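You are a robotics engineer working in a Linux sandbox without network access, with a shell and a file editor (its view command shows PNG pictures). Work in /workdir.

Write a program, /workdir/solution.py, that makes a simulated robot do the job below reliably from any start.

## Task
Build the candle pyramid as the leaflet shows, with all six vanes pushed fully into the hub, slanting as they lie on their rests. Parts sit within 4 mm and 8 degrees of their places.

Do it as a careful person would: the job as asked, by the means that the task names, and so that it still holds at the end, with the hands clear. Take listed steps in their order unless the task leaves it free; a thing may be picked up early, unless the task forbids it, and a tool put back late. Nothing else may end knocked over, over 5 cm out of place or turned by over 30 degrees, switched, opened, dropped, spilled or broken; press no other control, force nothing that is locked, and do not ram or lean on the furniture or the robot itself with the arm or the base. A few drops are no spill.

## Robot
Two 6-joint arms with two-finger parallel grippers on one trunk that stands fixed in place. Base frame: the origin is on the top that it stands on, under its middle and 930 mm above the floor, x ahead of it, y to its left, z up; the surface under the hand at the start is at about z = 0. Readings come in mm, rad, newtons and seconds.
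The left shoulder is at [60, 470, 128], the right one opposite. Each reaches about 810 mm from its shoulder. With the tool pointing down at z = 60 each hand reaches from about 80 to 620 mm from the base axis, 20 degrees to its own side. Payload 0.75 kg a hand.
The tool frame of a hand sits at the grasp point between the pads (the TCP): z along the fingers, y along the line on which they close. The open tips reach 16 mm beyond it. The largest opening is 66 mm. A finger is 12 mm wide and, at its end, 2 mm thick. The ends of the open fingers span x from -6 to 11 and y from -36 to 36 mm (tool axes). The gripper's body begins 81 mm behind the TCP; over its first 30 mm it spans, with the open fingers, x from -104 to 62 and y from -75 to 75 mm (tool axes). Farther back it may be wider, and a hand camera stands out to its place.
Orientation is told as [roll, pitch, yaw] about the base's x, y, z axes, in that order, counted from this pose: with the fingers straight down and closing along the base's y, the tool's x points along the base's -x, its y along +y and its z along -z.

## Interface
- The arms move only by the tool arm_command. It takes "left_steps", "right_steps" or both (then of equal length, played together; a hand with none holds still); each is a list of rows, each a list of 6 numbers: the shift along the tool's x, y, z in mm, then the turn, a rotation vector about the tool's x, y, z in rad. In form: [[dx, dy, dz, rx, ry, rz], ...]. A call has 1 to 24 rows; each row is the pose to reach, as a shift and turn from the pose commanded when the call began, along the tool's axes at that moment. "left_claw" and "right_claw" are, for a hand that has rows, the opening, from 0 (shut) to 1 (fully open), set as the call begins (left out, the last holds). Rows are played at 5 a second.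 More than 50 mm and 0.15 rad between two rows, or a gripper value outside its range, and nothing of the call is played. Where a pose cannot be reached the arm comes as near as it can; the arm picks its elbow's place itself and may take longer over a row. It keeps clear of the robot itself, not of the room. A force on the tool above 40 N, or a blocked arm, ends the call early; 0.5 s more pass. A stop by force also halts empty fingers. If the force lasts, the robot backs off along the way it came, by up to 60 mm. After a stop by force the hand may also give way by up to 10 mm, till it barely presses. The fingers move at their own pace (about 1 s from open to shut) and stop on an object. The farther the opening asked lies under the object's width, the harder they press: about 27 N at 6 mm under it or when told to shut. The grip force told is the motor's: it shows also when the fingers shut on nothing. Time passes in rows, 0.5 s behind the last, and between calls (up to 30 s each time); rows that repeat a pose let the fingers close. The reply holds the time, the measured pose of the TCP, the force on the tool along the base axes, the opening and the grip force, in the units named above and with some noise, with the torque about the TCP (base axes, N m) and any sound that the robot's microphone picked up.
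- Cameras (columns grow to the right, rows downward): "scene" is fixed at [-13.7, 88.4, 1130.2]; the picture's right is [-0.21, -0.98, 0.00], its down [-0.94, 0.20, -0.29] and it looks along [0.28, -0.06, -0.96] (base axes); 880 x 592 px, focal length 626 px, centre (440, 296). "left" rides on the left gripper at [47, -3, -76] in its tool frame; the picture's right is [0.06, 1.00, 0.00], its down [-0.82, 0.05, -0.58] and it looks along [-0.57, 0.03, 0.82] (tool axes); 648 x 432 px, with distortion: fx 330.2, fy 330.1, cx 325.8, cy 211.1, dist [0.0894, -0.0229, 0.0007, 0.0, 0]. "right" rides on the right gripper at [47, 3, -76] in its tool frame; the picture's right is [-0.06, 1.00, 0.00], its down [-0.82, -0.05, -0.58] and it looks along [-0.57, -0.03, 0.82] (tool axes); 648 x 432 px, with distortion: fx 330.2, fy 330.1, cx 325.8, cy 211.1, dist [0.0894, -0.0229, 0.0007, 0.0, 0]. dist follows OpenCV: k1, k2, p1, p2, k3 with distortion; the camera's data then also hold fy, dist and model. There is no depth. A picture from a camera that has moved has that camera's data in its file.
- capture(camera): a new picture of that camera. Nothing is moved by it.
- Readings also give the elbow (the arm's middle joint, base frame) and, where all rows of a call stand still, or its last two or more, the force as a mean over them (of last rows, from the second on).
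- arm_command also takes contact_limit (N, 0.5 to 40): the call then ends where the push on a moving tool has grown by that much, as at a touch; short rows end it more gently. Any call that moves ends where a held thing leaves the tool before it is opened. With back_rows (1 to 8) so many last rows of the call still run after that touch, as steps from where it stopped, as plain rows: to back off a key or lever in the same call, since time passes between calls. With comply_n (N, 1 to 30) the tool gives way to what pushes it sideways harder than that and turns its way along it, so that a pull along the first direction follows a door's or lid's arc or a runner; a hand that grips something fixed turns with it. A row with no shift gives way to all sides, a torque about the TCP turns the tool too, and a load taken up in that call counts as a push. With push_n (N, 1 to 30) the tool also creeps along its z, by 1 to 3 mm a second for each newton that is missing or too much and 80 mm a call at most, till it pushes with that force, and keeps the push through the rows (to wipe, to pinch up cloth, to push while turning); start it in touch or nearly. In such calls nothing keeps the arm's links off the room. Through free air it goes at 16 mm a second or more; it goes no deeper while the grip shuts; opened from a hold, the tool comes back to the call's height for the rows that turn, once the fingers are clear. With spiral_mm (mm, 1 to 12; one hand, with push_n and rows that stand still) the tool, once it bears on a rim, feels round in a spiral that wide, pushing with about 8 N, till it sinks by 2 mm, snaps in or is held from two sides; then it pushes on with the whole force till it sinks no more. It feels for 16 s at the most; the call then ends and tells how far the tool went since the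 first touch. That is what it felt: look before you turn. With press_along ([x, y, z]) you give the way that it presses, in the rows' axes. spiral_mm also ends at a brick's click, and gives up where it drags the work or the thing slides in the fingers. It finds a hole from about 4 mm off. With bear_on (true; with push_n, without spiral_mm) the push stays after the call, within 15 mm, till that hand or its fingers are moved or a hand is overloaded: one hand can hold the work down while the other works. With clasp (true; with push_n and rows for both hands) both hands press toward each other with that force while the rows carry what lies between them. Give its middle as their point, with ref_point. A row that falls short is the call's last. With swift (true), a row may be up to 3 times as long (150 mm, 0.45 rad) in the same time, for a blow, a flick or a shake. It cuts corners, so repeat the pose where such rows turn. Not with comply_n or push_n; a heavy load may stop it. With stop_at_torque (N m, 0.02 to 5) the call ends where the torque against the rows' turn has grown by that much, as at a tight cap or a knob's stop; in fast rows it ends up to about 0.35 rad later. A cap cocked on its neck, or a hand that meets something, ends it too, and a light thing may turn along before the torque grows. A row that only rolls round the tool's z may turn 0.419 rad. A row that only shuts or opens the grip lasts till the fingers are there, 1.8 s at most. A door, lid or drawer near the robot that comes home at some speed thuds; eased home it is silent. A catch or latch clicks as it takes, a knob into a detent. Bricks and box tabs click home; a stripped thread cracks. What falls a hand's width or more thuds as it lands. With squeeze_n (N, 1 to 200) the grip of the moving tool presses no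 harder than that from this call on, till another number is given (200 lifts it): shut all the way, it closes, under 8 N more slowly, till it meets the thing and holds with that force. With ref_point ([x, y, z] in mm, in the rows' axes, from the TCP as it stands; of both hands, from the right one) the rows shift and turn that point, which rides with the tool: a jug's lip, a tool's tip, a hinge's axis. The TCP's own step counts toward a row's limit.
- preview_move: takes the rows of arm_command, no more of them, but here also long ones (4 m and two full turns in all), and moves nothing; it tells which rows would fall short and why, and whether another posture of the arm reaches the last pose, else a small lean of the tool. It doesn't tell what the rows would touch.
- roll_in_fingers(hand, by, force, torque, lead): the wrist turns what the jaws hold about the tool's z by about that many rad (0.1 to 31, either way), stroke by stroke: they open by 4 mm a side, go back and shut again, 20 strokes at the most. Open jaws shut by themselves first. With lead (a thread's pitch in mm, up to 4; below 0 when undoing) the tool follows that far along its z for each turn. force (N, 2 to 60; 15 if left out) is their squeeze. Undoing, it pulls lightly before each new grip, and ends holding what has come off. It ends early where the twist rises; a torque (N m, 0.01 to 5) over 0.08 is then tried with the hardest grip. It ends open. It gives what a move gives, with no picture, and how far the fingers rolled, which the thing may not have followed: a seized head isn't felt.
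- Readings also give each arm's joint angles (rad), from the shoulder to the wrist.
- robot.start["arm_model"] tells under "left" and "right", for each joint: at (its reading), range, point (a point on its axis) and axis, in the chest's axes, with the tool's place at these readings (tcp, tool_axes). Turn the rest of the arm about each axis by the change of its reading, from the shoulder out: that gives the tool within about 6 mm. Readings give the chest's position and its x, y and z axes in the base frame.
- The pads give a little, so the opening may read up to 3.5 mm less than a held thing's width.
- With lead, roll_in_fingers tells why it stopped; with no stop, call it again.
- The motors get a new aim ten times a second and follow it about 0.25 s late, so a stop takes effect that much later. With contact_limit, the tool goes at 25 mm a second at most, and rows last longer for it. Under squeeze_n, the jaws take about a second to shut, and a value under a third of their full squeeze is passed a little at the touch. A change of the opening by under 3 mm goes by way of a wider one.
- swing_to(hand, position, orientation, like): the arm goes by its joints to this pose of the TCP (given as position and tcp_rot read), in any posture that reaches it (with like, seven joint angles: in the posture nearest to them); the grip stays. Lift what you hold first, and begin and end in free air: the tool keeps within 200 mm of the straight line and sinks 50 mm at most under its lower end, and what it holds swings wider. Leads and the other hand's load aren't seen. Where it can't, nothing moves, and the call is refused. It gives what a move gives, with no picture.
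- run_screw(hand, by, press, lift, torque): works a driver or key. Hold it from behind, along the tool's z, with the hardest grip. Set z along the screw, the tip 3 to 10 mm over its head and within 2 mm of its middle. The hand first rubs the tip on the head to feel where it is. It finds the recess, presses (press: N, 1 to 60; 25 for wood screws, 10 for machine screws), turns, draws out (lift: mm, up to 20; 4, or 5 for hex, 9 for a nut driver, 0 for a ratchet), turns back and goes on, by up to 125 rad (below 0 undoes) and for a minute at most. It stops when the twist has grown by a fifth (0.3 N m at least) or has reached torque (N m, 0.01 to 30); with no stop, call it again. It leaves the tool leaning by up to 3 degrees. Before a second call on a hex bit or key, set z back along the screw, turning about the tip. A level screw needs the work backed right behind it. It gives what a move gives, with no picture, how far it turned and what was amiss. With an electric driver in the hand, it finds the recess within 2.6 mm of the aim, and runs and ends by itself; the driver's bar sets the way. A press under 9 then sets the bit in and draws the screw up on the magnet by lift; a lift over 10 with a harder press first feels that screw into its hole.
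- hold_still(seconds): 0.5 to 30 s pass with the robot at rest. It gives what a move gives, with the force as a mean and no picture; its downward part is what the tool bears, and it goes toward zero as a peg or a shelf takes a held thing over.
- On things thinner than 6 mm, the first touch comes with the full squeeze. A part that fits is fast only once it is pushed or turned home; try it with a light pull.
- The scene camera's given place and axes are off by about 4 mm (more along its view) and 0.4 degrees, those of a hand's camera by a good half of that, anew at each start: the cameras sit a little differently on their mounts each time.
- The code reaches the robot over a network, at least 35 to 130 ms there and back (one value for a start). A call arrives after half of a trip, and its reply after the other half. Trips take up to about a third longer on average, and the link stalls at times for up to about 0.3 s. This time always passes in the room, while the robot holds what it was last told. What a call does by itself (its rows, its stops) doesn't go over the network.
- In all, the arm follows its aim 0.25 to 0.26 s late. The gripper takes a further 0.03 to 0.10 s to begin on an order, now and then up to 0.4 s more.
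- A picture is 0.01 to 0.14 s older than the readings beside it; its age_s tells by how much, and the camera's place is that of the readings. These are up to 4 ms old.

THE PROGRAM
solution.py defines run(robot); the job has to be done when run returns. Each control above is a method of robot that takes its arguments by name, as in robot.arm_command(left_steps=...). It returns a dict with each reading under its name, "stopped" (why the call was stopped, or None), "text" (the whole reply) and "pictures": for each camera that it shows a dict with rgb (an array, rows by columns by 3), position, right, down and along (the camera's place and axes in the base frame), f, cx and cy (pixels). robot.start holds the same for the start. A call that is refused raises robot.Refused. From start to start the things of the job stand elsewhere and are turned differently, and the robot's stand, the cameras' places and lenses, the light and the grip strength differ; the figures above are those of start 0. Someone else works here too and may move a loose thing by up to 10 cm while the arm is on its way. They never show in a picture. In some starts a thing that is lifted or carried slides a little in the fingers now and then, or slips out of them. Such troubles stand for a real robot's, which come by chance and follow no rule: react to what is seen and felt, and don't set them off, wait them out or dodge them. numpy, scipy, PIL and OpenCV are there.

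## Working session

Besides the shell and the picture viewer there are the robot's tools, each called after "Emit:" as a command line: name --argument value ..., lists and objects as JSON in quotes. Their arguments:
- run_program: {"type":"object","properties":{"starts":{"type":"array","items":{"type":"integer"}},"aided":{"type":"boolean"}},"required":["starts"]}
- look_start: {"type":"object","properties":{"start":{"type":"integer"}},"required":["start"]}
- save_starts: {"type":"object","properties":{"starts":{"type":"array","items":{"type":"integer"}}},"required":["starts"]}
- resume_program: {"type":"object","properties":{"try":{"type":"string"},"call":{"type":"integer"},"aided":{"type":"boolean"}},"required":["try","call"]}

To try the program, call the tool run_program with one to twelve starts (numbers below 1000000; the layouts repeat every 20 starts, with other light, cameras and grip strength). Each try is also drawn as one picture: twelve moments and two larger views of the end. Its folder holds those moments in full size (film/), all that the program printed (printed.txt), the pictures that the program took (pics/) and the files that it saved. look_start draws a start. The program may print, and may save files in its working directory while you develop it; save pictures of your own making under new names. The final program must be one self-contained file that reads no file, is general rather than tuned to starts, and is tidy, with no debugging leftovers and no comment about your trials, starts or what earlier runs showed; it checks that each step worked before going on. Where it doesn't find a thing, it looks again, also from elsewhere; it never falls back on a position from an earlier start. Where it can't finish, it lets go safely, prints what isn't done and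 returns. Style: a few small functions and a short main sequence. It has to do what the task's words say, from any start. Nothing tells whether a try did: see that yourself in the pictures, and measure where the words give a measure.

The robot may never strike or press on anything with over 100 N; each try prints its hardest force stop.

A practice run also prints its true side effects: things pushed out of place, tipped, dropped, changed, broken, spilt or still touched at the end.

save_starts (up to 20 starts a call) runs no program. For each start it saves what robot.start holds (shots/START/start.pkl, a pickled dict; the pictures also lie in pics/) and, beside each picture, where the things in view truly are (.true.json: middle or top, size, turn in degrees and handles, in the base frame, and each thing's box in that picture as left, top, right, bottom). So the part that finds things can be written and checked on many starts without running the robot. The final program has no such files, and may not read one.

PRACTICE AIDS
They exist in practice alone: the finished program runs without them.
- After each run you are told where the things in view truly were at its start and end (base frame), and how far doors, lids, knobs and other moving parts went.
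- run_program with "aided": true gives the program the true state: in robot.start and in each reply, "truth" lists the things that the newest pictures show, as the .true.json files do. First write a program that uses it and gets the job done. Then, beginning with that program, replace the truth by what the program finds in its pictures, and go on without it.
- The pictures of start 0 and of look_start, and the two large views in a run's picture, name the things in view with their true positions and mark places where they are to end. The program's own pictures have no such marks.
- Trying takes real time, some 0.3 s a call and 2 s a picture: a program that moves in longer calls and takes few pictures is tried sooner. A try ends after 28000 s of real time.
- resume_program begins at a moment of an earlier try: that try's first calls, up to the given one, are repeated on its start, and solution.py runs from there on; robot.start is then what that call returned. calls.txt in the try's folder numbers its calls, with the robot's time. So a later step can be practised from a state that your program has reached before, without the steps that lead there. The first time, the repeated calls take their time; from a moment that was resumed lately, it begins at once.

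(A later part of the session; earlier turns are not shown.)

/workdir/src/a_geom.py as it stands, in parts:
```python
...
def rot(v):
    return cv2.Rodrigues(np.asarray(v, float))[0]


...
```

```bash
cd /workdir; cat > dev/bad.sh <<'E'
#!/bin/sh
# bad.sh RUN... : only the lines with setbacks, at most N per run
for r in "$@"; do W=${W:-210} dev/ev.sh $r | grep -E '####|<[a-zA-Z]' | grep -vE '^rot.*<swing left -?[0-9]>$|PLAN' | sed -E 's/( [TF]-?[0-9.]+)+//g; s/<swing /</g; s/ cpu[0-9.]+//g; s/<holes [^>]*>//g; s/  +/ /g' | grep -E '####|<' | awk '{k=$0; sub(/^[^:]*:/,"",k); if(!(k in s)){print; s[k]=1}}' | head -${N:-8}; done
E
chmod +x dev/bad.sh; dev/bad.sh 021_start101 021_start102 021_start104 021_start105 021_start107 021_start109 021_start110 021_start111 021_start114 021_start116 021_start118 021_start119
```

```text
#### 021_start101
pil5 c171 t249: laz-150/lean35/dn g18.8 <DROP pillar [-90. 344. 212.]> !181 ['heard: thud'] <the pillar left the fingers>
pil5 c184 t278: laz131/lean33/dn <staging 2> lNONE !196 stopped in row 4 (left hand): the force on the tool passed its limit at <the left arm was stopped: stopped in row 4 (left h>
pil5 c202 t339: laz62/lean50/up !213 ["left hand (row 5: the arm would meet the robot's body; short by 4.0 m <the left arm was stopped: a pose was out of reach>
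pil5 c219 t373: laz64/lean50/dn <staging 2> lNONE !229 ["left hand (row 6: the arm would meet the robot's body; short by 4.0 m <the left arm was stopped: a pose was out of reach>
pil5 c235 t430: laz111/lean14/dn <staging 2> lNONE g18.3 > 8.9 4.2 0.3
cro9 c362 t648: laz45/lean25/dn g24.9 <DROP cross [100. 93. 220.]> <the cross left the fingers>
van11 c513 t851: raz90/lean20/dn g6.6 <DROP vane [ -51. -133. 179.]> !523 ['heard: thud'] <the vane left the fingers>
#### 021_start102
cro9 c293 t409: laz-135/lean40/dn g25.2 <DROP cross [ 69. 100. 216.]> <the cross left the fingers>
cro9 c308 t439: laz21/lean30/dn g24.9 <the cross left the fingers> !321 stopped in row 1 (left hand): the held thing left the tool; the command
cro9 c322 t462: idF idF <the cross is not where it was seen>
hub1 c384 t530: raz-59/lean34/dn g14.3 <DROP hub [-184. -272. 87.]> <the hub left the fingers>
van10 c444 t628: raz90/lean20/dn g6.9 <DROP vane [ -15. -132. 150.]> !455 ['heard: thud'] <the vane left the fingers>
van10 c458 t656: rNONE <staging 16> lNONE <no grasp for the vane>
van10 c477 t691: raz43/lean44/dn <staging 16> raz43/lean44/dn g7.3 raz-95/lean23/dn g7.1 <slid [ 2. 1. -2.] [31. -9. -3.]> > 9.9 1.4 -0.1
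#### 021_start104
tur0 c35 t51: laz144/lean11/dn g4.8 <DROP turntable [-123. 138. 73.]> g4.9 <slid [ 15. -1. -38.] [-0. -3. -4.]> > 6.4 0.2
pil8 c259 t371: laz60/lean25/dn g18.4 <DROP pillar [ 78. 277. 112.]> <the pillar left the fingers>
pil8 c272 t395: idF idF <the pillar is not where it was seen>
rot11 c483 t672: g0.0 <left -0> <FORGET>
van10 c496 t692: idF idF <the vane is not where it was seen>
van15 c656 t924: raz90/lean20/dn g6.7 <DROP vane [ -63. -209. 146.]> !666 ['heard: thud'] <the vane left the fingers>
van10 c672 t952: rNONE <staging 16> lNONE <no grasp for the vane>
#### 021_start105
pil8 c256 t384: laz15/lean25/dn g18.2 <DROP pillar [ 43. 192. 116.]> g18.3 <slid [ 2. 1. -24.] [ 1. -3. -0.]> <slid [ 1. 0. -14.] [ 0. -0. 0.]> <the pillar was not seen in front of its 
hub1 c331 t484: raz-119/lean34/dn g14.4 <DROP hub [ -6. -33. 251.]> <the hub left the fingers>
hub1 c346 t520: idF idF <the hub is not where it was seen>
hub1 c403 t669: idF idF <the hub is not where it was seen> <Stopped: the hub step could not be finished> <Not in place: 1 x hub, 6 x vane>
#### 021_start107
sin3 c70 t100: lNONE <staging 16> raz0/lean0/dn g18.4 raz-90/lean34/up g18.6 > 7.7 3.1 1.1 0.7
pil6 c239 t348: laz60/lean45/dn g18.7 <DROP pillar [-73. -12. 196.]> !249 ['heard: thud'] <the pillar left the fingers>
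pil6 c252 t386: idF idF <the pillar is not where it was seen>
pil8 c283 t438: laz45/lean45/dn g18.4 <slid [ 1. -1. 0.] [-0. -1. 0.]> > 11.3! > 11.1 > 11.1! > 10.4 10.4 <slid [-0. 0. -0.] [0. 0. 0.]> > 10.1 10.0 > 10.6 9.9 > 30.2! <the pillar does not go int
pil8 c351 t566: <the pillar was not seen in front of its hole>
pil8 c363 t584: <staging aside> <no place to lay the pillar down>
pil6 c500 t875: idF idF <the pillar is not where it was seen> <Stopped: the pillar step could not be finished> <Not in place: 1 x hub, 1 x pillar, 1 x cross, 6 x >
#### 021_start109
pil8 c265 t372: laz0/lean25/dn g19.0 <DROP pillar [-14. 109. 125.]> <the pillar left the fingers>
hub1 c371 t510: raz-139/lean29/dn g14.6 <DROP hub [ -52. -170. 167.]> !384 ['heard: thud'] <the hub left the fingers>
hub1 c387 t552: raz-15/lean44/dn <the hub is not as it was seen>
hub1 c394 t574: raz116/lean37/dn g0.0 <the fingers shut to 0.0 mm on the hub>
hub1 c408 t603: raz136/lean15/up g0.2 <the fingers shut to 0.2 mm on the hub>
hub1 c421 t628: raz66/lean15/up g0.0 <the fingers shut to 0.0 mm on the hub>
hub1 c434 t651: raz151/lean40/dn g0.0 <the fingers shut to 0.0 mm on the hub>
#### 021_start110
sin2 c77 t108: lNONE <staging 16> raz-179/lean32/dn g18.7 <DROP singer [ -78. -376. 83.]> <the singer left the fingers>
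sin3 c96 t164: raz46/lean21/up !109 stopped in row 1 (right hand): the force on the tool passed its limit a <the right arm was stopped: stopped in row 1 (right>
pil8 c333 t496: laz15/lean25/dn g18.5 <DROP pillar [ 2. 138. 119.]> g18.7 <slid [ 1. 0. -21.] [ 0. -1. 0.]> <slid [ 2. 1. -18.] [ 1. -2. 0.]> <the pillar was not seen in front of its 
hub1 c423 t618: raz-47/lean36/dn g14.3 <DROP hub [ 39. -54. 206.]> <the hub left the fingers>
hub1 c438 t654: lNONE <staging None> <no grasp for the hub>
hub1 c443 t665: raz99/lean34/dn g0.0 <the fingers shut to 0.0 mm on the hub>
hub1 c455 t689: raz93/lean43/dn g0.1 <the fingers shut to 0.1 mm on the hub>
#### 021_start111
cro9 c299 t401: laz-135/lean40/dn g25.3 <DROP cross [ 60. 86. 217.]> <the cross left the fingers>
hub1 c354 t482: raz-65/lean34/dn g14.3 <DROP hub [-151. -147. 210.]> !366 ['heard: thud'] <the hub left the fingers>
hub1 c369 t511: laz-44/lean8/dn g13.6 !384 stopped in row 5 (left hand): the held thing left the tool; the command <the hub left the fingers>
hub1 c389 t552: raz111/lean11/up g0.2 <the fingers shut to 0.2 mm on the hub>
hub1 c405 t580: raz57/lean21/dn g0.0 <the fingers shut to 0.0 mm on the hub>
hub1 c417 t605: laz123/lean2/up g0.1 <the fingers shut to 0.1 mm on the hub>
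hub1 c430 t638: raz112/lean24/up g0.0 <the fingers shut to 0.0 mm on the hub>
#### 021_start114
tur0 c35 t48: raz67/lean46/dn g4.8 <DROP turntable [-148. 145. 154.]> !49 ['heard: thud'] <the turntable left the fingers>
sin2 c85 t148: raz-180/lean24/dn <staging 16> raz-180/lean14/dn g18.7 raz90/lean36/up g19.1 <DROP singer [ 73. -104. 220.]> !119 ['heard: thud'] <the singer left the fingers>
sin3 c122 t228: lNONE <staging 16> raz180/lean16/dn g18.8 raz120/lean46/up g18.8 > 8.4 8.3 > 3.5 1.2 1.0
sin2 c227 t383: lNONE <staging 16> lNONE <no grasp for the singer>
sin2 c240 t418: lNONE <staging 16> raz-99/lean41/dn g18.7 raz80/lean38/up g18.7 <slid [ 0. 0. -0.] [ 0. -0. -0.]> > 3.4 1.2 1.1 0.7
pil5 c306 t541: laz45/lean45/dn g18.3 <slid [ -0. -1. -13.] [ 0. -0. -0.]> > 10.0 4.7 0.2
pil7 c379 t671: laz60/lean45/dn g18.5 <DROP pillar [-79. -45. 184.]> <the pillar left the fingers>
#### 021_start116
cro9 c309 t414: laz-135/lean35/dn g25.2 <DROP cross [ 54. 52. 216.]> <the cross left the fingers>
cro9 c323 t444: <the cross was not found>
cro9 c523 t798: <the cross was not found> <Stopped: the cross step could not be finished> <Not in place: 1 x hub, 1 x cross, 6 x vane>
#### 021_start118
tur0 c35 t47: laz120/lean11/dn g5.3 <DROP turntable [-17. 55. 84.]> <the turntable left the fingers>
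sin4 c158 t230: laz-107/lean26/dn g18.7 <slid [ 0. -0. -0.] [ 0. -0. -0.]> > 8.7 8.3 > 8.7 8.6 > 8.4 4.8 0.4
pil5 c218 t304: laz60/lean45/dn g18.9 <DROP pillar [-96. 217. 144.]> <the pillar left the fingers>
pil5 c231 t340: idF idF <the pillar is not where it was seen>
pil8 c316 t452: laz15/lean25/dn g18.6 <slid [ 0. -0. 0.] [-0. -0. -0.]> > 9.8 4.4 0.4
pil5 c502 t739: idF idF <the pillar is not where it was seen> <Stopped: the pillar step could not be finished> <Not in place: 1 x hub, 1 x pillar, 1 x cross, 6 x >
#### 021_start119
tur0 c35 t49: laz-161/lean10/dn g4.4 <the turntable left the fingers> !45 stopped in row 12 (left hand): the held thing left the tool; the command
tur0 c46 t73: raz60/lean58/dn <the turntable is not as it was seen>
tur0 c58 t98: laz175/lean16/dn g5.3 <DROP turntable [-40. 169. 94.]> <the turntable left the fingers>
sin2 c109 t197: lNONE <staging 16> laz-178/lean0/dn g18.4 laz-27/lean44/up g18.7 > 8.8 > 8.8 > 8.5 4.0 0.1
sin4 c213 t361: raz135/lean35/dn g18.7 > 9.6! <slid [1. 1. 0.] [ 0. -0. -0.]> > 8.6 8.6 > 8.5 8.2 > 8.3 8.1 > 9.2 > 8.3 5.9 0.6
pil8 c384 t581: laz30/lean25/dn g18.4 <slid [ 0. -1. 1.] [-0. 0. 0.]> <slid [ 0. 0. -1.] [ 0. -0. 0.]> <the pillar was not seen in front of its hole>
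cro9 c425 t649: laz45/lean25/dn g25.5 <DROP cross [131. 136. 222.]> !435 ['heard: thud'] <the cross left the fingers>
```

```bash
cd /workdir; ls; ls src dev; wc -l src/*.py; cp -r src bak/src_h
```

```text
__pycache__
bak
dev
pics
runs
shots
solution.py
src
start0
dev:
a_ctl.py
bad.sh
base0.py
brief.sh
debug.py
dry.sh
dump.py
dv.py
e_ctl.py
e_fric.py
ed.py
ev.sh
fake.py
fk.py
kin0.py
land.py
lay.py
mk.sh
mont.py
moved.py
p1.py
params.py
plan.py
plot.py
pmodel.py
prof.py
push.py
replay.py
state.py
strokes.py
t1.py
t10.py
t11.py
t12.py
t13.py
t14.py
t15.py
t2.py
t3.py
t4.py
t5.py
t6.py
t7.py
t8.py
t9.py
tools.py
x1.py
x2.py
x_drop.py
x_early.py
x_move.py

src:
a_geom.py
b_shape.py
c_model.py
d_fit.py
e_arm.py
f_parts.py
g_bench.py
h_plan.py
i_hands.py
j_job.py
   89 src/a_geom.py
  197 src/b_shape.py
  154 src/c_model.py
  280 src/d_fit.py
  207 src/e_arm.py
  119 src/f_parts.py
  259 src/g_bench.py
  294 src/h_plan.py
  301 src/i_hands.py
  262 src/j_job.py
 2162 total
```

```bash
cd /workdir; cat src/a_geom.py src/b_shape.py src/c_model.py
```

```text
import collections
import contextlib
import functools
import itertools

import cv2
import numpy as np
from scipy.sparse.csgraph import dijkstra
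from scipy.spatial import ConvexHull
from scipy.spatial.transform import Rotation

rad, deg = np.radians, np.degrees
X, Y, Z = np.eye(3)


class Failed(Exception):
    """A step did not work; the message says what was seen or felt."""


# ---------------------------------------------------------------- poses (4 x 4, mm)

def unit(v):
    return v / np.maximum(np.linalg.norm(v, axis=-1, keepdims=True), 1e-12)


def norm(v):
    return float(np.linalg.norm(v))


def wrap(angle, period=2 * np.pi):
    return (angle + period / 2) % period - period / 2


def pose(p=(0, 0, 0), R=None):
    T = np.eye(4)
    T[:3, 3] = p
    if R is not None:
        T[:3, :3] = R
    return T


def rot(v):
    return cv2.Rodrigues(np.asarray(v, float))[0]


def turn(v):
    return pose(R=rot(v))


def inv(T):
    return pose(-T[:3, :3].T @ T[:3, 3], T[:3, :3].T)


def apply(T, points):
    return np.asarray(points, float) @ T[:3, :3].T + T[:3, 3]


def step(v):
    """The pose for a shift and a rotation vector."""
    return pose(v[:3], rot(v[3:]))


def offset(A, B):
    """Shift and rotation vector that lead from A to B, along A's axes."""
    D = inv(A) @ B
    return np.r_[D[:3, 3], Rotation.from_matrix(D[:3, :3]).as_rotvec()]


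def shifted(T, v):
    return pose(T[:3, 3] + v, T[:3, :3])


def rot_between(a, b):
    axis = np.cross(a, b)
    if norm(axis) < 1e-9 and a @ b < 0:
        return rot(np.pi * unit(np.cross(a, [0.6, 0.8, 0.01])))
    return rot(unit(axis) * np.arctan2(norm(axis), a @ b))


def angle_between(a, b):
    return deg(np.arctan2(norm(np.cross(a, b)), a @ b))


def heading(v):
    return np.arctan2(v[1], v[0])


def level(angle):
    return np.array([np.cos(angle), np.sin(angle), 0.0])


# ---------------------------------------------------------------- shapes

COLOURS = dict(table=(182, 160, 143), mat=(125, 133, 124), walnut=(122, 89, 73), pine=(240, 212, 162),
               brass=(190, 145, 62), red=(188, 46, 41), black=(45, 45, 48), green=(88, 148, 104),
               paper=(240, 238, 235), steel=(120, 120, 118), hole=(38, 26, 22), knot=(120, 95, 60),
               socket=(95, 16, 18), robot=(48, 48, 50), unknown=(170, 165, 160))
MATERIAL = {name: i for i, name in enumerate(COLOURS)}
RGB = np.array(list(COLOURS.values()), float)
EDGE_STEP = 1.003
MAX_FACES = 12


class Shape:
    """Cone sections and convex blocks, with points along their edges."""

    def __init__(self):
        self.cones = np.zeros((0, 11))      # foot, axis, height, two radii, material, outlined
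        self.planes = np.zeros((0, MAX_FACES, 4))
        self.balls = np.zeros((0, 5))       # ball round each block, material
        self.edges = np.zeros((0, 6))       # point, direction
        self.corners = np.zeros((0, 3))

    def line(self, a, b):
        a, b = np.array(a, float), np.array(b, float)
        n = max(int(norm(b - a) / EDGE_STEP), 1)
        points = a + np.outer((np.arange(n) + 0.5) / n, b - a)
        self.edges = np.vstack([self.edges, np.c_[points, np.tile(unit(b - a), (n, 1))]])

    def circle(self, T, r, z):
        n = max(int(2 * np.pi * r / EDGE_STEP), 16)
        a = np.arange(n) * 2 * np.pi / n
        points = apply(T, np.c_[r * np.cos(a), r * np.sin(a), np.full(n, z)])
        self.edges = np.vstack([self.edges, np.c_[points, np.c_[-np.sin(a), np.cos(a), 0 * a] @ T[:3, :3].T]])

    def lathe(self, material, profile, T=np.eye(4), edges=True):
        """A turned piece from (radius, height) pairs that rise along T's z."""
        for (r0, z0), (r1, z1) in zip(profile, profile[1:]):
            if z1 > z0:
                row = [*apply(T, [0, 0, z0]), *T[:3, 2], z1 - z0, r0, r1, MATERIAL[material], edges]
                self.cones = np.vstack([self.cones, row])
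        for r, z in profile if edges else ():
            self.circle(T, r, z)
        return self

    def hole(self, x, y, z, r, material='hole'):
        self.lathe(material, [(r, z - 0.02), (r, z + 0.02)], pose([x, y, 0]), edges=False)
        self.circle(pose([x, y, 0]), r, z + 0.02)

    def block(self, material, corners):
        corners = np.array(corners, float)
        faces = ConvexHull(corners).equations
        faces = faces[np.unique(faces.round(4) + 0.0, axis=0, return_index=True)[1]]
        middle = (corners.min(0) + corners.max(0)) / 2
        self.planes = np.vstack([self.planes, [np.resize(faces, (MAX_FACES, 4))]])
        radius = np.linalg.norm(corners - middle, axis=1).max()
        self.balls = np.vstack([self.balls, [*middle, radius, MATERIAL[material]]])
        self.corners = np.vstack([self.corners, corners])
        return self

    def prism(self, material, outline, z0, z1, T=np.eye(4), edges=True):
        low, high = (apply(T, [(x, y, z) for x, y in outline]) for z in (z0, z1))
        for i in range(len(outline)) if edges else ():
            self.line(high[i - 1], high[i])
            if z1 - z0 > 0.5:
                self.line(low[i - 1], low[i])
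                self.line(low[i], high[i])
        return self.block(material, np.vstack([low, high]))

    def box(self, material, xs, ys, zs, T=np.eye(4), edges=True):
        outline = [(xs[0], ys[0]), (xs[1], ys[0]), (xs[1], ys[1]), (xs[0], ys[1])]
        return self.prism(material, outline, *zs, T, edges)

    def outline(self, eye):
        """Edge points, with those where the turned pieces are seen to end from this eye."""
        c = self.cones[self.cones[:, 10] > 0]
        foot, axis, height, r0, r1 = c[:, :3], c[:, 3:6], c[:, 6], c[:, 7], c[:, 8]
        rise = np.sum((eye - foot) * axis, 1)
        out = eye - foot - rise[:, None] * axis
        cos = (r0 + (r1 - r0) / height * rise) / np.maximum(np.linalg.norm(out, axis=1), 1e-6)
        counts = np.where(abs(cos) < 0.98, np.maximum(height / EDGE_STEP, 1), 0).astype(int)
        i = np.repeat(np.arange(len(c)), counts)
        s = ((np.arange(len(i)) - (np.cumsum(counts) - counts)[i] + 0.5) / counts[i])[:, None]
        parts = [self.edges]
        for side in (-1, 1):
            way = cos[i, None] * unit(out[i]) + side * np.sqrt(1 - cos[i, None] ** 2) * np.cross(axis[i], unit(out[i]))
            run = axis[i] * height[i, None] + way * (r1 - r0)[i, None]
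            parts.append(np.c_[foot[i] + way * r0[i, None] + s * run, unit(run)])
        return np.vstack(parts)

    def skin(self):
        """Points spread over the shape's edges and flanks."""
        flanks = [self.outline(1e4 * eye)[len(self.edges):, :3] for eye in (X, Y)]
        return np.vstack([self.corners, np.vstack([self.edges[:, :3], *flanks])[::5]])

    def bounds(self):
        return self.skin.min(0) - 2, self.skin.max(0) + 2

    def gap(self, points, limit):
        """How far the nearest of the points lies outside the shape, up to the limit."""
        points = points[np.all((points > self.bounds[0] - limit) & (points < self.bounds[1] + limit), 1)]
        if len(points) and len(self.cones):
            c, d = self.cones, points[:, None] - self.cones[:, :3]
            h = np.einsum('nck,ck->nc', d, c[:, 3:6])
            radius = c[:, 7] + (c[:, 8] - c[:, 7]) * np.clip(h / c[:, 6], 0, 1)
            out, past = np.sqrt(abs(np.sum(d * d, 2) - h * h)) - radius, abs(h - c[:, 6] / 2) - c[:, 6] / 2
            limit = min(limit, np.where(np.minimum(out, past) > 0, np.hypot(out, past), np.maximum(out, past)).min())
        if len(points) and len(self.planes):
            near = np.linalg.norm(self.balls[:, :3] - points.mean(0), axis=1) - self.balls[:, 3]
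            planes = self.planes[near < limit + norm(np.ptp(points, axis=0))]
            limit = min(limit, (planes[..., :3] @ points.T + planes[..., 3:]).max(1).min(initial=limit))
        return limit


class Frame:
    """A pose, perhaps riding on another one, and the shape that it carries."""

    def __init__(self, T, shape=None, parent=None):
        self.T, self.shape, self.parent = T, shape, parent

    def world(self):
        return self.T if self.parent is None else self.parent.world() @ self.T

    def chain(self):
        return [self] + (self.parent.chain() if self.parent else [])


def clearance(these, those, limit=25.0):
    """The least gap between two groups of bodies, up to the limit."""
    placed = [[(b.shape, b.world()) for b in group] for group in (these, those)]
    balls = [np.array([[*apply(T, sum(s.bounds) / 2), norm(s.bounds[1] - s.bounds[0]) / 2] for s, T in group])
             for group in placed]
    apart = np.linalg.norm(balls[0][:, None, :3] - balls[1][:, :3], axis=2) - balls[0][:, 3:] - balls[1][:, 3]
    for i, j in zip(*np.nonzero(apart < limit)):
        (a, A), (b, B) = placed[0][i], placed[1][j]
        D = inv(B) @ A
        limit = a.gap(apply(inv(D), b.skin), b.gap(apply(D, a.skin), limit))
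        if limit <= 0:
            break
    return limit


def pairs_near(rays, centres, radii):
    """The rays from the origin that pass through each ball."""
    along = rays.astype('f4') @ centres.T.astype('f4')
    need = np.sum(centres ** 2, 1) - radii ** 2 - 1
    return np.nonzero(along > np.where(need > 0, np.sqrt(abs(need)), -1e9).astype('f4'))


def hit_cones(rays, cones):
    i, j = pairs_near(rays, cones[:, :3] + cones[:, 3:6] * cones[:, 6:7] / 2,
                      np.hypot(cones[:, 6] / 2, cones[:, 7:9].max(1)))
    d, c = rays[i], cones[j]
    o, axis, height, r0, r1 = -c[:, :3], c[:, 3:6], c[:, 6], c[:, 7], c[:, 8]
    oz, dz, k = np.sum(o * axis, 1), np.sum(d * axis, 1) + 1e-12, (r1 - r0) / height
    o, d = o - oz[:, None] * axis, d - dz[:, None] * axis
    a, b = np.sum(d * d, 1) - (k * dz) ** 2 + 1e-12, np.sum(o * d, 1) - (r0 + k * oz) * k * dz
    disc = b * b - a * (np.sum(o * o, 1) - (r0 + k * oz) ** 2)
    side = (-b - np.sqrt(abs(disc))) / a
    side[(disc < 0) | (abs(oz + side * dz - height / 2) > height / 2) | (side < 0)] = np.inf
    cap = (np.where(dz < 0, height, 0) - oz) / dz
    cap[(np.linalg.norm(o + cap[:, None] * d, axis=1) > np.where(dz < 0, r1, r0)) | (cap < 0)] = np.inf
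    t = np.minimum(side, cap)
    flank = unit(unit(o + np.minimum(t, 1e5)[:, None] * d) - k[:, None] * axis)
    return i, j, t, np.where((cap < side)[:, None], -np.sign(dz)[:, None] * axis, flank)


def hit_blocks(rays, planes, balls):
    i, j = pairs_near(rays, balls[:, :3], balls[:, 3])
    slope = np.einsum('nfk,nk->nf', planes[j, :, :3], rays[i]) + 1e-12
    t = -planes[j, :, 3] / slope
    enter = np.where(slope < 0, t, -np.inf)
    face, near = enter.argmax(1), enter.max(1)
    near[(near > np.where(slope > 0, t, np.inf).min(1)) | (near < 0)] = np.inf
    return i, j, near, planes[j, face, :3]


def cast(bodies, eye, rays):
    """Distance, material, surface normal and body number of what each ray meets first."""
    cones, planes, balls = [], [], []
    for number, body in enumerate(bodies):
        T, s = shifted(body.world(), -eye), body.shape
        c, b = s.cones, s.balls
        cones.append(np.c_[apply(T, c[:, :3]), c[:, 3:6] @ T[:3, :3].T, c[:, 6:10], np.full(len(c), number)])
        planes.append(s.planes @ inv(T))
        balls.append(np.c_[apply(T, b[:, :3]), b[:, 3:], np.full(len(b), number)])
    cones, planes, balls = np.vstack(cones), np.vstack(planes), np.vstack(balls)
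    depth, normal = np.full(len(rays), 1e5), np.tile(Z, (len(rays), 1))
    labels = np.tile([MATERIAL['unknown'], -1], (len(rays), 1))
    for (i, j, t, n), solids in ((hit_cones(rays, cones), cones), (hit_blocks(rays, planes, balls), balls)):
        np.minimum.at(depth, i, t)
        first = t <= depth[i]
        normal[i[first]], labels[i[first]] = n[first], solids[j[first], -2:]
    return depth, labels[:, 0], normal, labels[:, 1]


# ---------------------------------------------------------------- the kit (origin: the table under the base's middle)

MAT_TOP, BASE_TOP, BEARING_TOP = 12.0, 32.0, 36.0
MAT_X, MAT_Y = (-150, 215), (-375, 375)
PILLAR_LENGTH, PILLAR_PEG = 132.0, 11.0
SHAFT_LENGTH, DISC_TOP = 157.0, 23.4
SINGER_PEG, CROSS_THICKNESS = 9.0, 12.0
HUB_FLAT, SOCKET_HEIGHT, SOCKET_DEPTH, VANE_LENGTH = 22.0, 11.0, 13.8, 110.0
SHAFT_FOOT, PILLAR_FOOT, CROSS_FOOT, HUB_FOOT = 24.4, 21.0, 142.0, 166.0
PILLAR_HOLES = [85 * level(rad(a)) for a in (-45, 45, -135, 135)]
SINGER_HOLES = [38 * level(rad(a)) + DISC_TOP * Z for a in (0, 120, 240)]
SOCKETS = [turn(rad(a) * Z) @ pose([HUB_FLAT - SOCKET_DEPTH, 0, SOCKET_HEIGHT]) for a in range(0, 360, 60)]
PILLAR_RACK = [pose([x, 345, 15]) for x in (-90, -30, 30, 90)]
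VANE_RESTS = [pose([x, y, 30], rot(-np.pi / 2 * Z)) for y in (-130, -262) for x in (40, -30, -100)]
CROSS_REST = pose([112, 215, MAT_TOP], rot(np.pi / 4 * Z))


def ground_level(x, y):
    return MAT_TOP * ((MAT_X[0] < x) & (x < MAT_X[1]) & (MAT_Y[0] < y) & (y < MAT_Y[1]))


def room_shape():
    """The table, and the space that the leaflet, the wall and the carton take up."""
    s = Shape().box('table', (-360, 480), (-900, 900), (-40, 0), edges=False)
    s.block('unknown', [(x, y, z) for x, z in ((250, 0), (375, 290), (430, 290), (430, 0)) for y in (-275, 225)])
    s.box('unknown', (430, 500), (-900, 900), (0, 900), edges=False)
    return s.box('unknown', (-400, 430), (-900, -598), (0, 215), edges=False)


def lamp_shape():
    return Shape().box('unknown', (-270, 430), (262, 570), (535, 850), edges=False)


def mat_shape():
    s = Shape().box('mat', MAT_X, MAT_Y, (0, MAT_TOP - 1))
    s.box('mat', np.add(MAT_X, (1.5, -1.5)), np.add(MAT_Y, (1.5, -1.5)), (0, MAT_TOP), edges=False)
    return s.box('paper', (-146.2, -132), (-65.2, 65.2), (MAT_TOP, MAT_TOP + 0.1))


def racks_shape():
    s = Shape().box('pine', (-110, 110), (330, 360), (MAT_TOP, 26))
    s.box('pine', (-100, -40), (175, 235), (MAT_TOP, 28)).hole(-70, 205, 28, 3.2, 'knot')
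    s.box('pine', (115, 145), (-270, -110), (MAT_TOP, 24))
    for y in (-130, -190, -250):
        s.hole(130, y, 24, 4.4, 'knot')
    for rest in VANE_RESTS:
        T = shifted(rest, -rest[2, 3] * Z)
        s.box('pine', (2.5, 12), (-8, 8), (MAT_TOP, 26), T)
        for ys in ((-8, -5), (5, 8)):
            s.box('pine', (2.5, 12), ys, (26, 28), T)
        s.box('pine', (85.5, 95), (-23, -19.2), (MAT_TOP, 23.3), T)
        s.box('pine', (85.5, 95), (3.5, 11.9), (MAT_TOP, 33), T)
    return s


def base_shape():
    s = Shape().lathe('walnut', [(105, MAT_TOP), (105, BASE_TOP)])
    s.lathe('brass', [(16, BASE_TOP), (16, BEARING_TOP)]).hole(0, 0, BEARING_TOP, 3.1)
    for k, hole in enumerate(PILLAR_HOLES):
        ring = 88 * level(k * np.pi / 2)
        s.lathe('brass', [(10, BASE_TOP), (10, 41)], pose(ring)).hole(*ring[:2], 41, 6.8)
        s.hole(*hole[:2], BASE_TOP, 6.1)
    return s


def turntable_shape():
    s = Shape().lathe('green', [(56, 11.8), (56, DISC_TOP)]).lathe('steel', [(1, 0), (3, 3), (3, 11.8)])
    s.lathe('steel', [(3, DISC_TOP), (3, SHAFT_LENGTH - 2.2), (0.6, SHAFT_LENGTH)])
    for hole in SINGER_HOLES:
        s.hole(*hole, 4.2)
    return s


def singer_shape():
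    s = Shape().lathe('pine', [(2.8, 0), (4, 1.2), (4, SINGER_PEG)])
    s.lathe('red', [(9.9, SINGER_PEG), (10, 27.2), (9.3, 33.2), (4.5, 41.4)])
    s.lathe('pine', [(4.5, 41.4), (6.4, 42.2), (7.2, 45.7), (6, 51)])
    return s.lathe('black', [(9.5, 51), (9.7, 52.2), (5.9, 52.2), (5.9, 59.9)])


def pillar_shape():
    half = [(4.2, 0), (6, 2), (6, PILLAR_PEG), (10, PILLAR_PEG), (10, 21), (7.2, 26.2), (10.2, 32), (10.2, 35),
            (7.2, 41.1), (10, 44.9)]
    return Shape().lathe('pine', half + [(r, PILLAR_LENGTH - z) for r, z in half[::-1]])


def cross_shape():
    s = Shape()
    bar = [(100, 7), (94, 13), (-94, 13), (-100, 7), (-100, -7), (-94, -13), (94, -13), (100, -7)]
    for k in range(2):
        s.prism('walnut', bar, 0, CROSS_THICKNESS, turn(k * np.pi / 2 * Z))
    for k in range(4):
        s.hole(*85 * level(k * np.pi / 2)[:2], CROSS_THICKNESS, 6.3)
    s.hole(0, 0, CROSS_THICKNESS, 3.5)
    return s


def hub_shape():
    corners = [HUB_FLAT / np.cos(np.pi / 6) * level(rad(a))[:2] for a in range(30, 360, 60)]
    s = Shape().prism('red', corners, 0, 22).lathe('red', [(7.7, 22), (7.7, 37.3), (5, 40)])
    for k in range(6):
        s.box('socket', (SOCKET_HEIGHT - 4.1, SOCKET_HEIGHT + 4.1), (-4.3, 4.3), (HUB_FLAT - 0.02, HUB_FLAT + 0.02),
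              turn(k * np.pi / 3 * Z) @ turn(-np.pi / 2 * Y))
    return s


def vane_shape():
    blade = [(36, -9), (98, -20), (VANE_LENGTH, -13), (VANE_LENGTH, 13), (98, 20), (36, 9)]
    return Shape().box('pine', (0, 42), (-4, 4), (-3.8, 3.8)).prism('pine', blade, -1.1, 1.1, turn(rad(30) * X))


def rotor_shape():
    """The space that the vanes sweep."""
    return Shape().lathe('unknown', [(120, HUB_FOOT - 8), (120, HUB_FOOT + 24)])


# ---------------------------------------------------------------- the robot's body

def stand_shape():
    s = Shape().lathe('unknown', [(48, 0), (48, 100)])
    s.lathe('unknown', [(24, 100), (24, 500)], turn(-0.2 * Y))
    for y in (-470, 470):
        s.lathe('robot', [(105, 0), (105, 15), (65, 15), (65, 130)], pose([60, y, 0]))
    return s


def shoulders_shape():
    """The space round the shoulders that the robot keeps its hands out of."""
    outline = [(107, 70), (107, 118), (86, 170)]
    return Shape().lathe('unknown', outline, pose([60, -470, 0])).lathe('unknown', outline, pose([60, 470, 0]))


def finger_shape(side):
    """A finger, from its inner face; only the edges that show sharply are given."""
    c = np.array([(8.2, 0, 16), (-1.85, 0, 16), (8.2, 1.5, 16), (-1.85, 1.5, 16),
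                  (22.5, 7, -55), (-27.3, 7, -55), (22.5, 32.6, -55), (-27.3, 32.6, -55)]) * [1, side, 1]
    s = Shape().block('robot', c)
    for a, b in ((0, 1), (1, 5), (2, 6)):
        s.line(c[a], c[b])
    s.corners = np.vstack([c[:4] + (c[4:] - c[:4]) * share for share in np.linspace(0, 1, 18)])
    s.lathe('robot', [(9.6, 7), (9.6, 30)], pose([15.5, 0, -47]) @ turn(-side * np.pi / 2 * X), edges=False)
    return s.box('robot', (-27, 23), (7 * side, 30 * side), (-68, -55), edges=False)


def gripper_shape():
    s = Shape().box('robot', (-27, 22), (-75, 75), (-105, -68)).box('robot', (22, 62), (-13, 13), (-98, -66))
    s.box('robot', (-107, -55), (-27, 27), (-147, -99)).box('robot', (-55, 25), (-24, 24), (-150, -105))
    return s.box('robot', (-32, 34), (-31, 31), (-215, -150))


def link_shape():
    return Shape().box('robot', (-28, 28), (-32, 32), (-25, 325))
```

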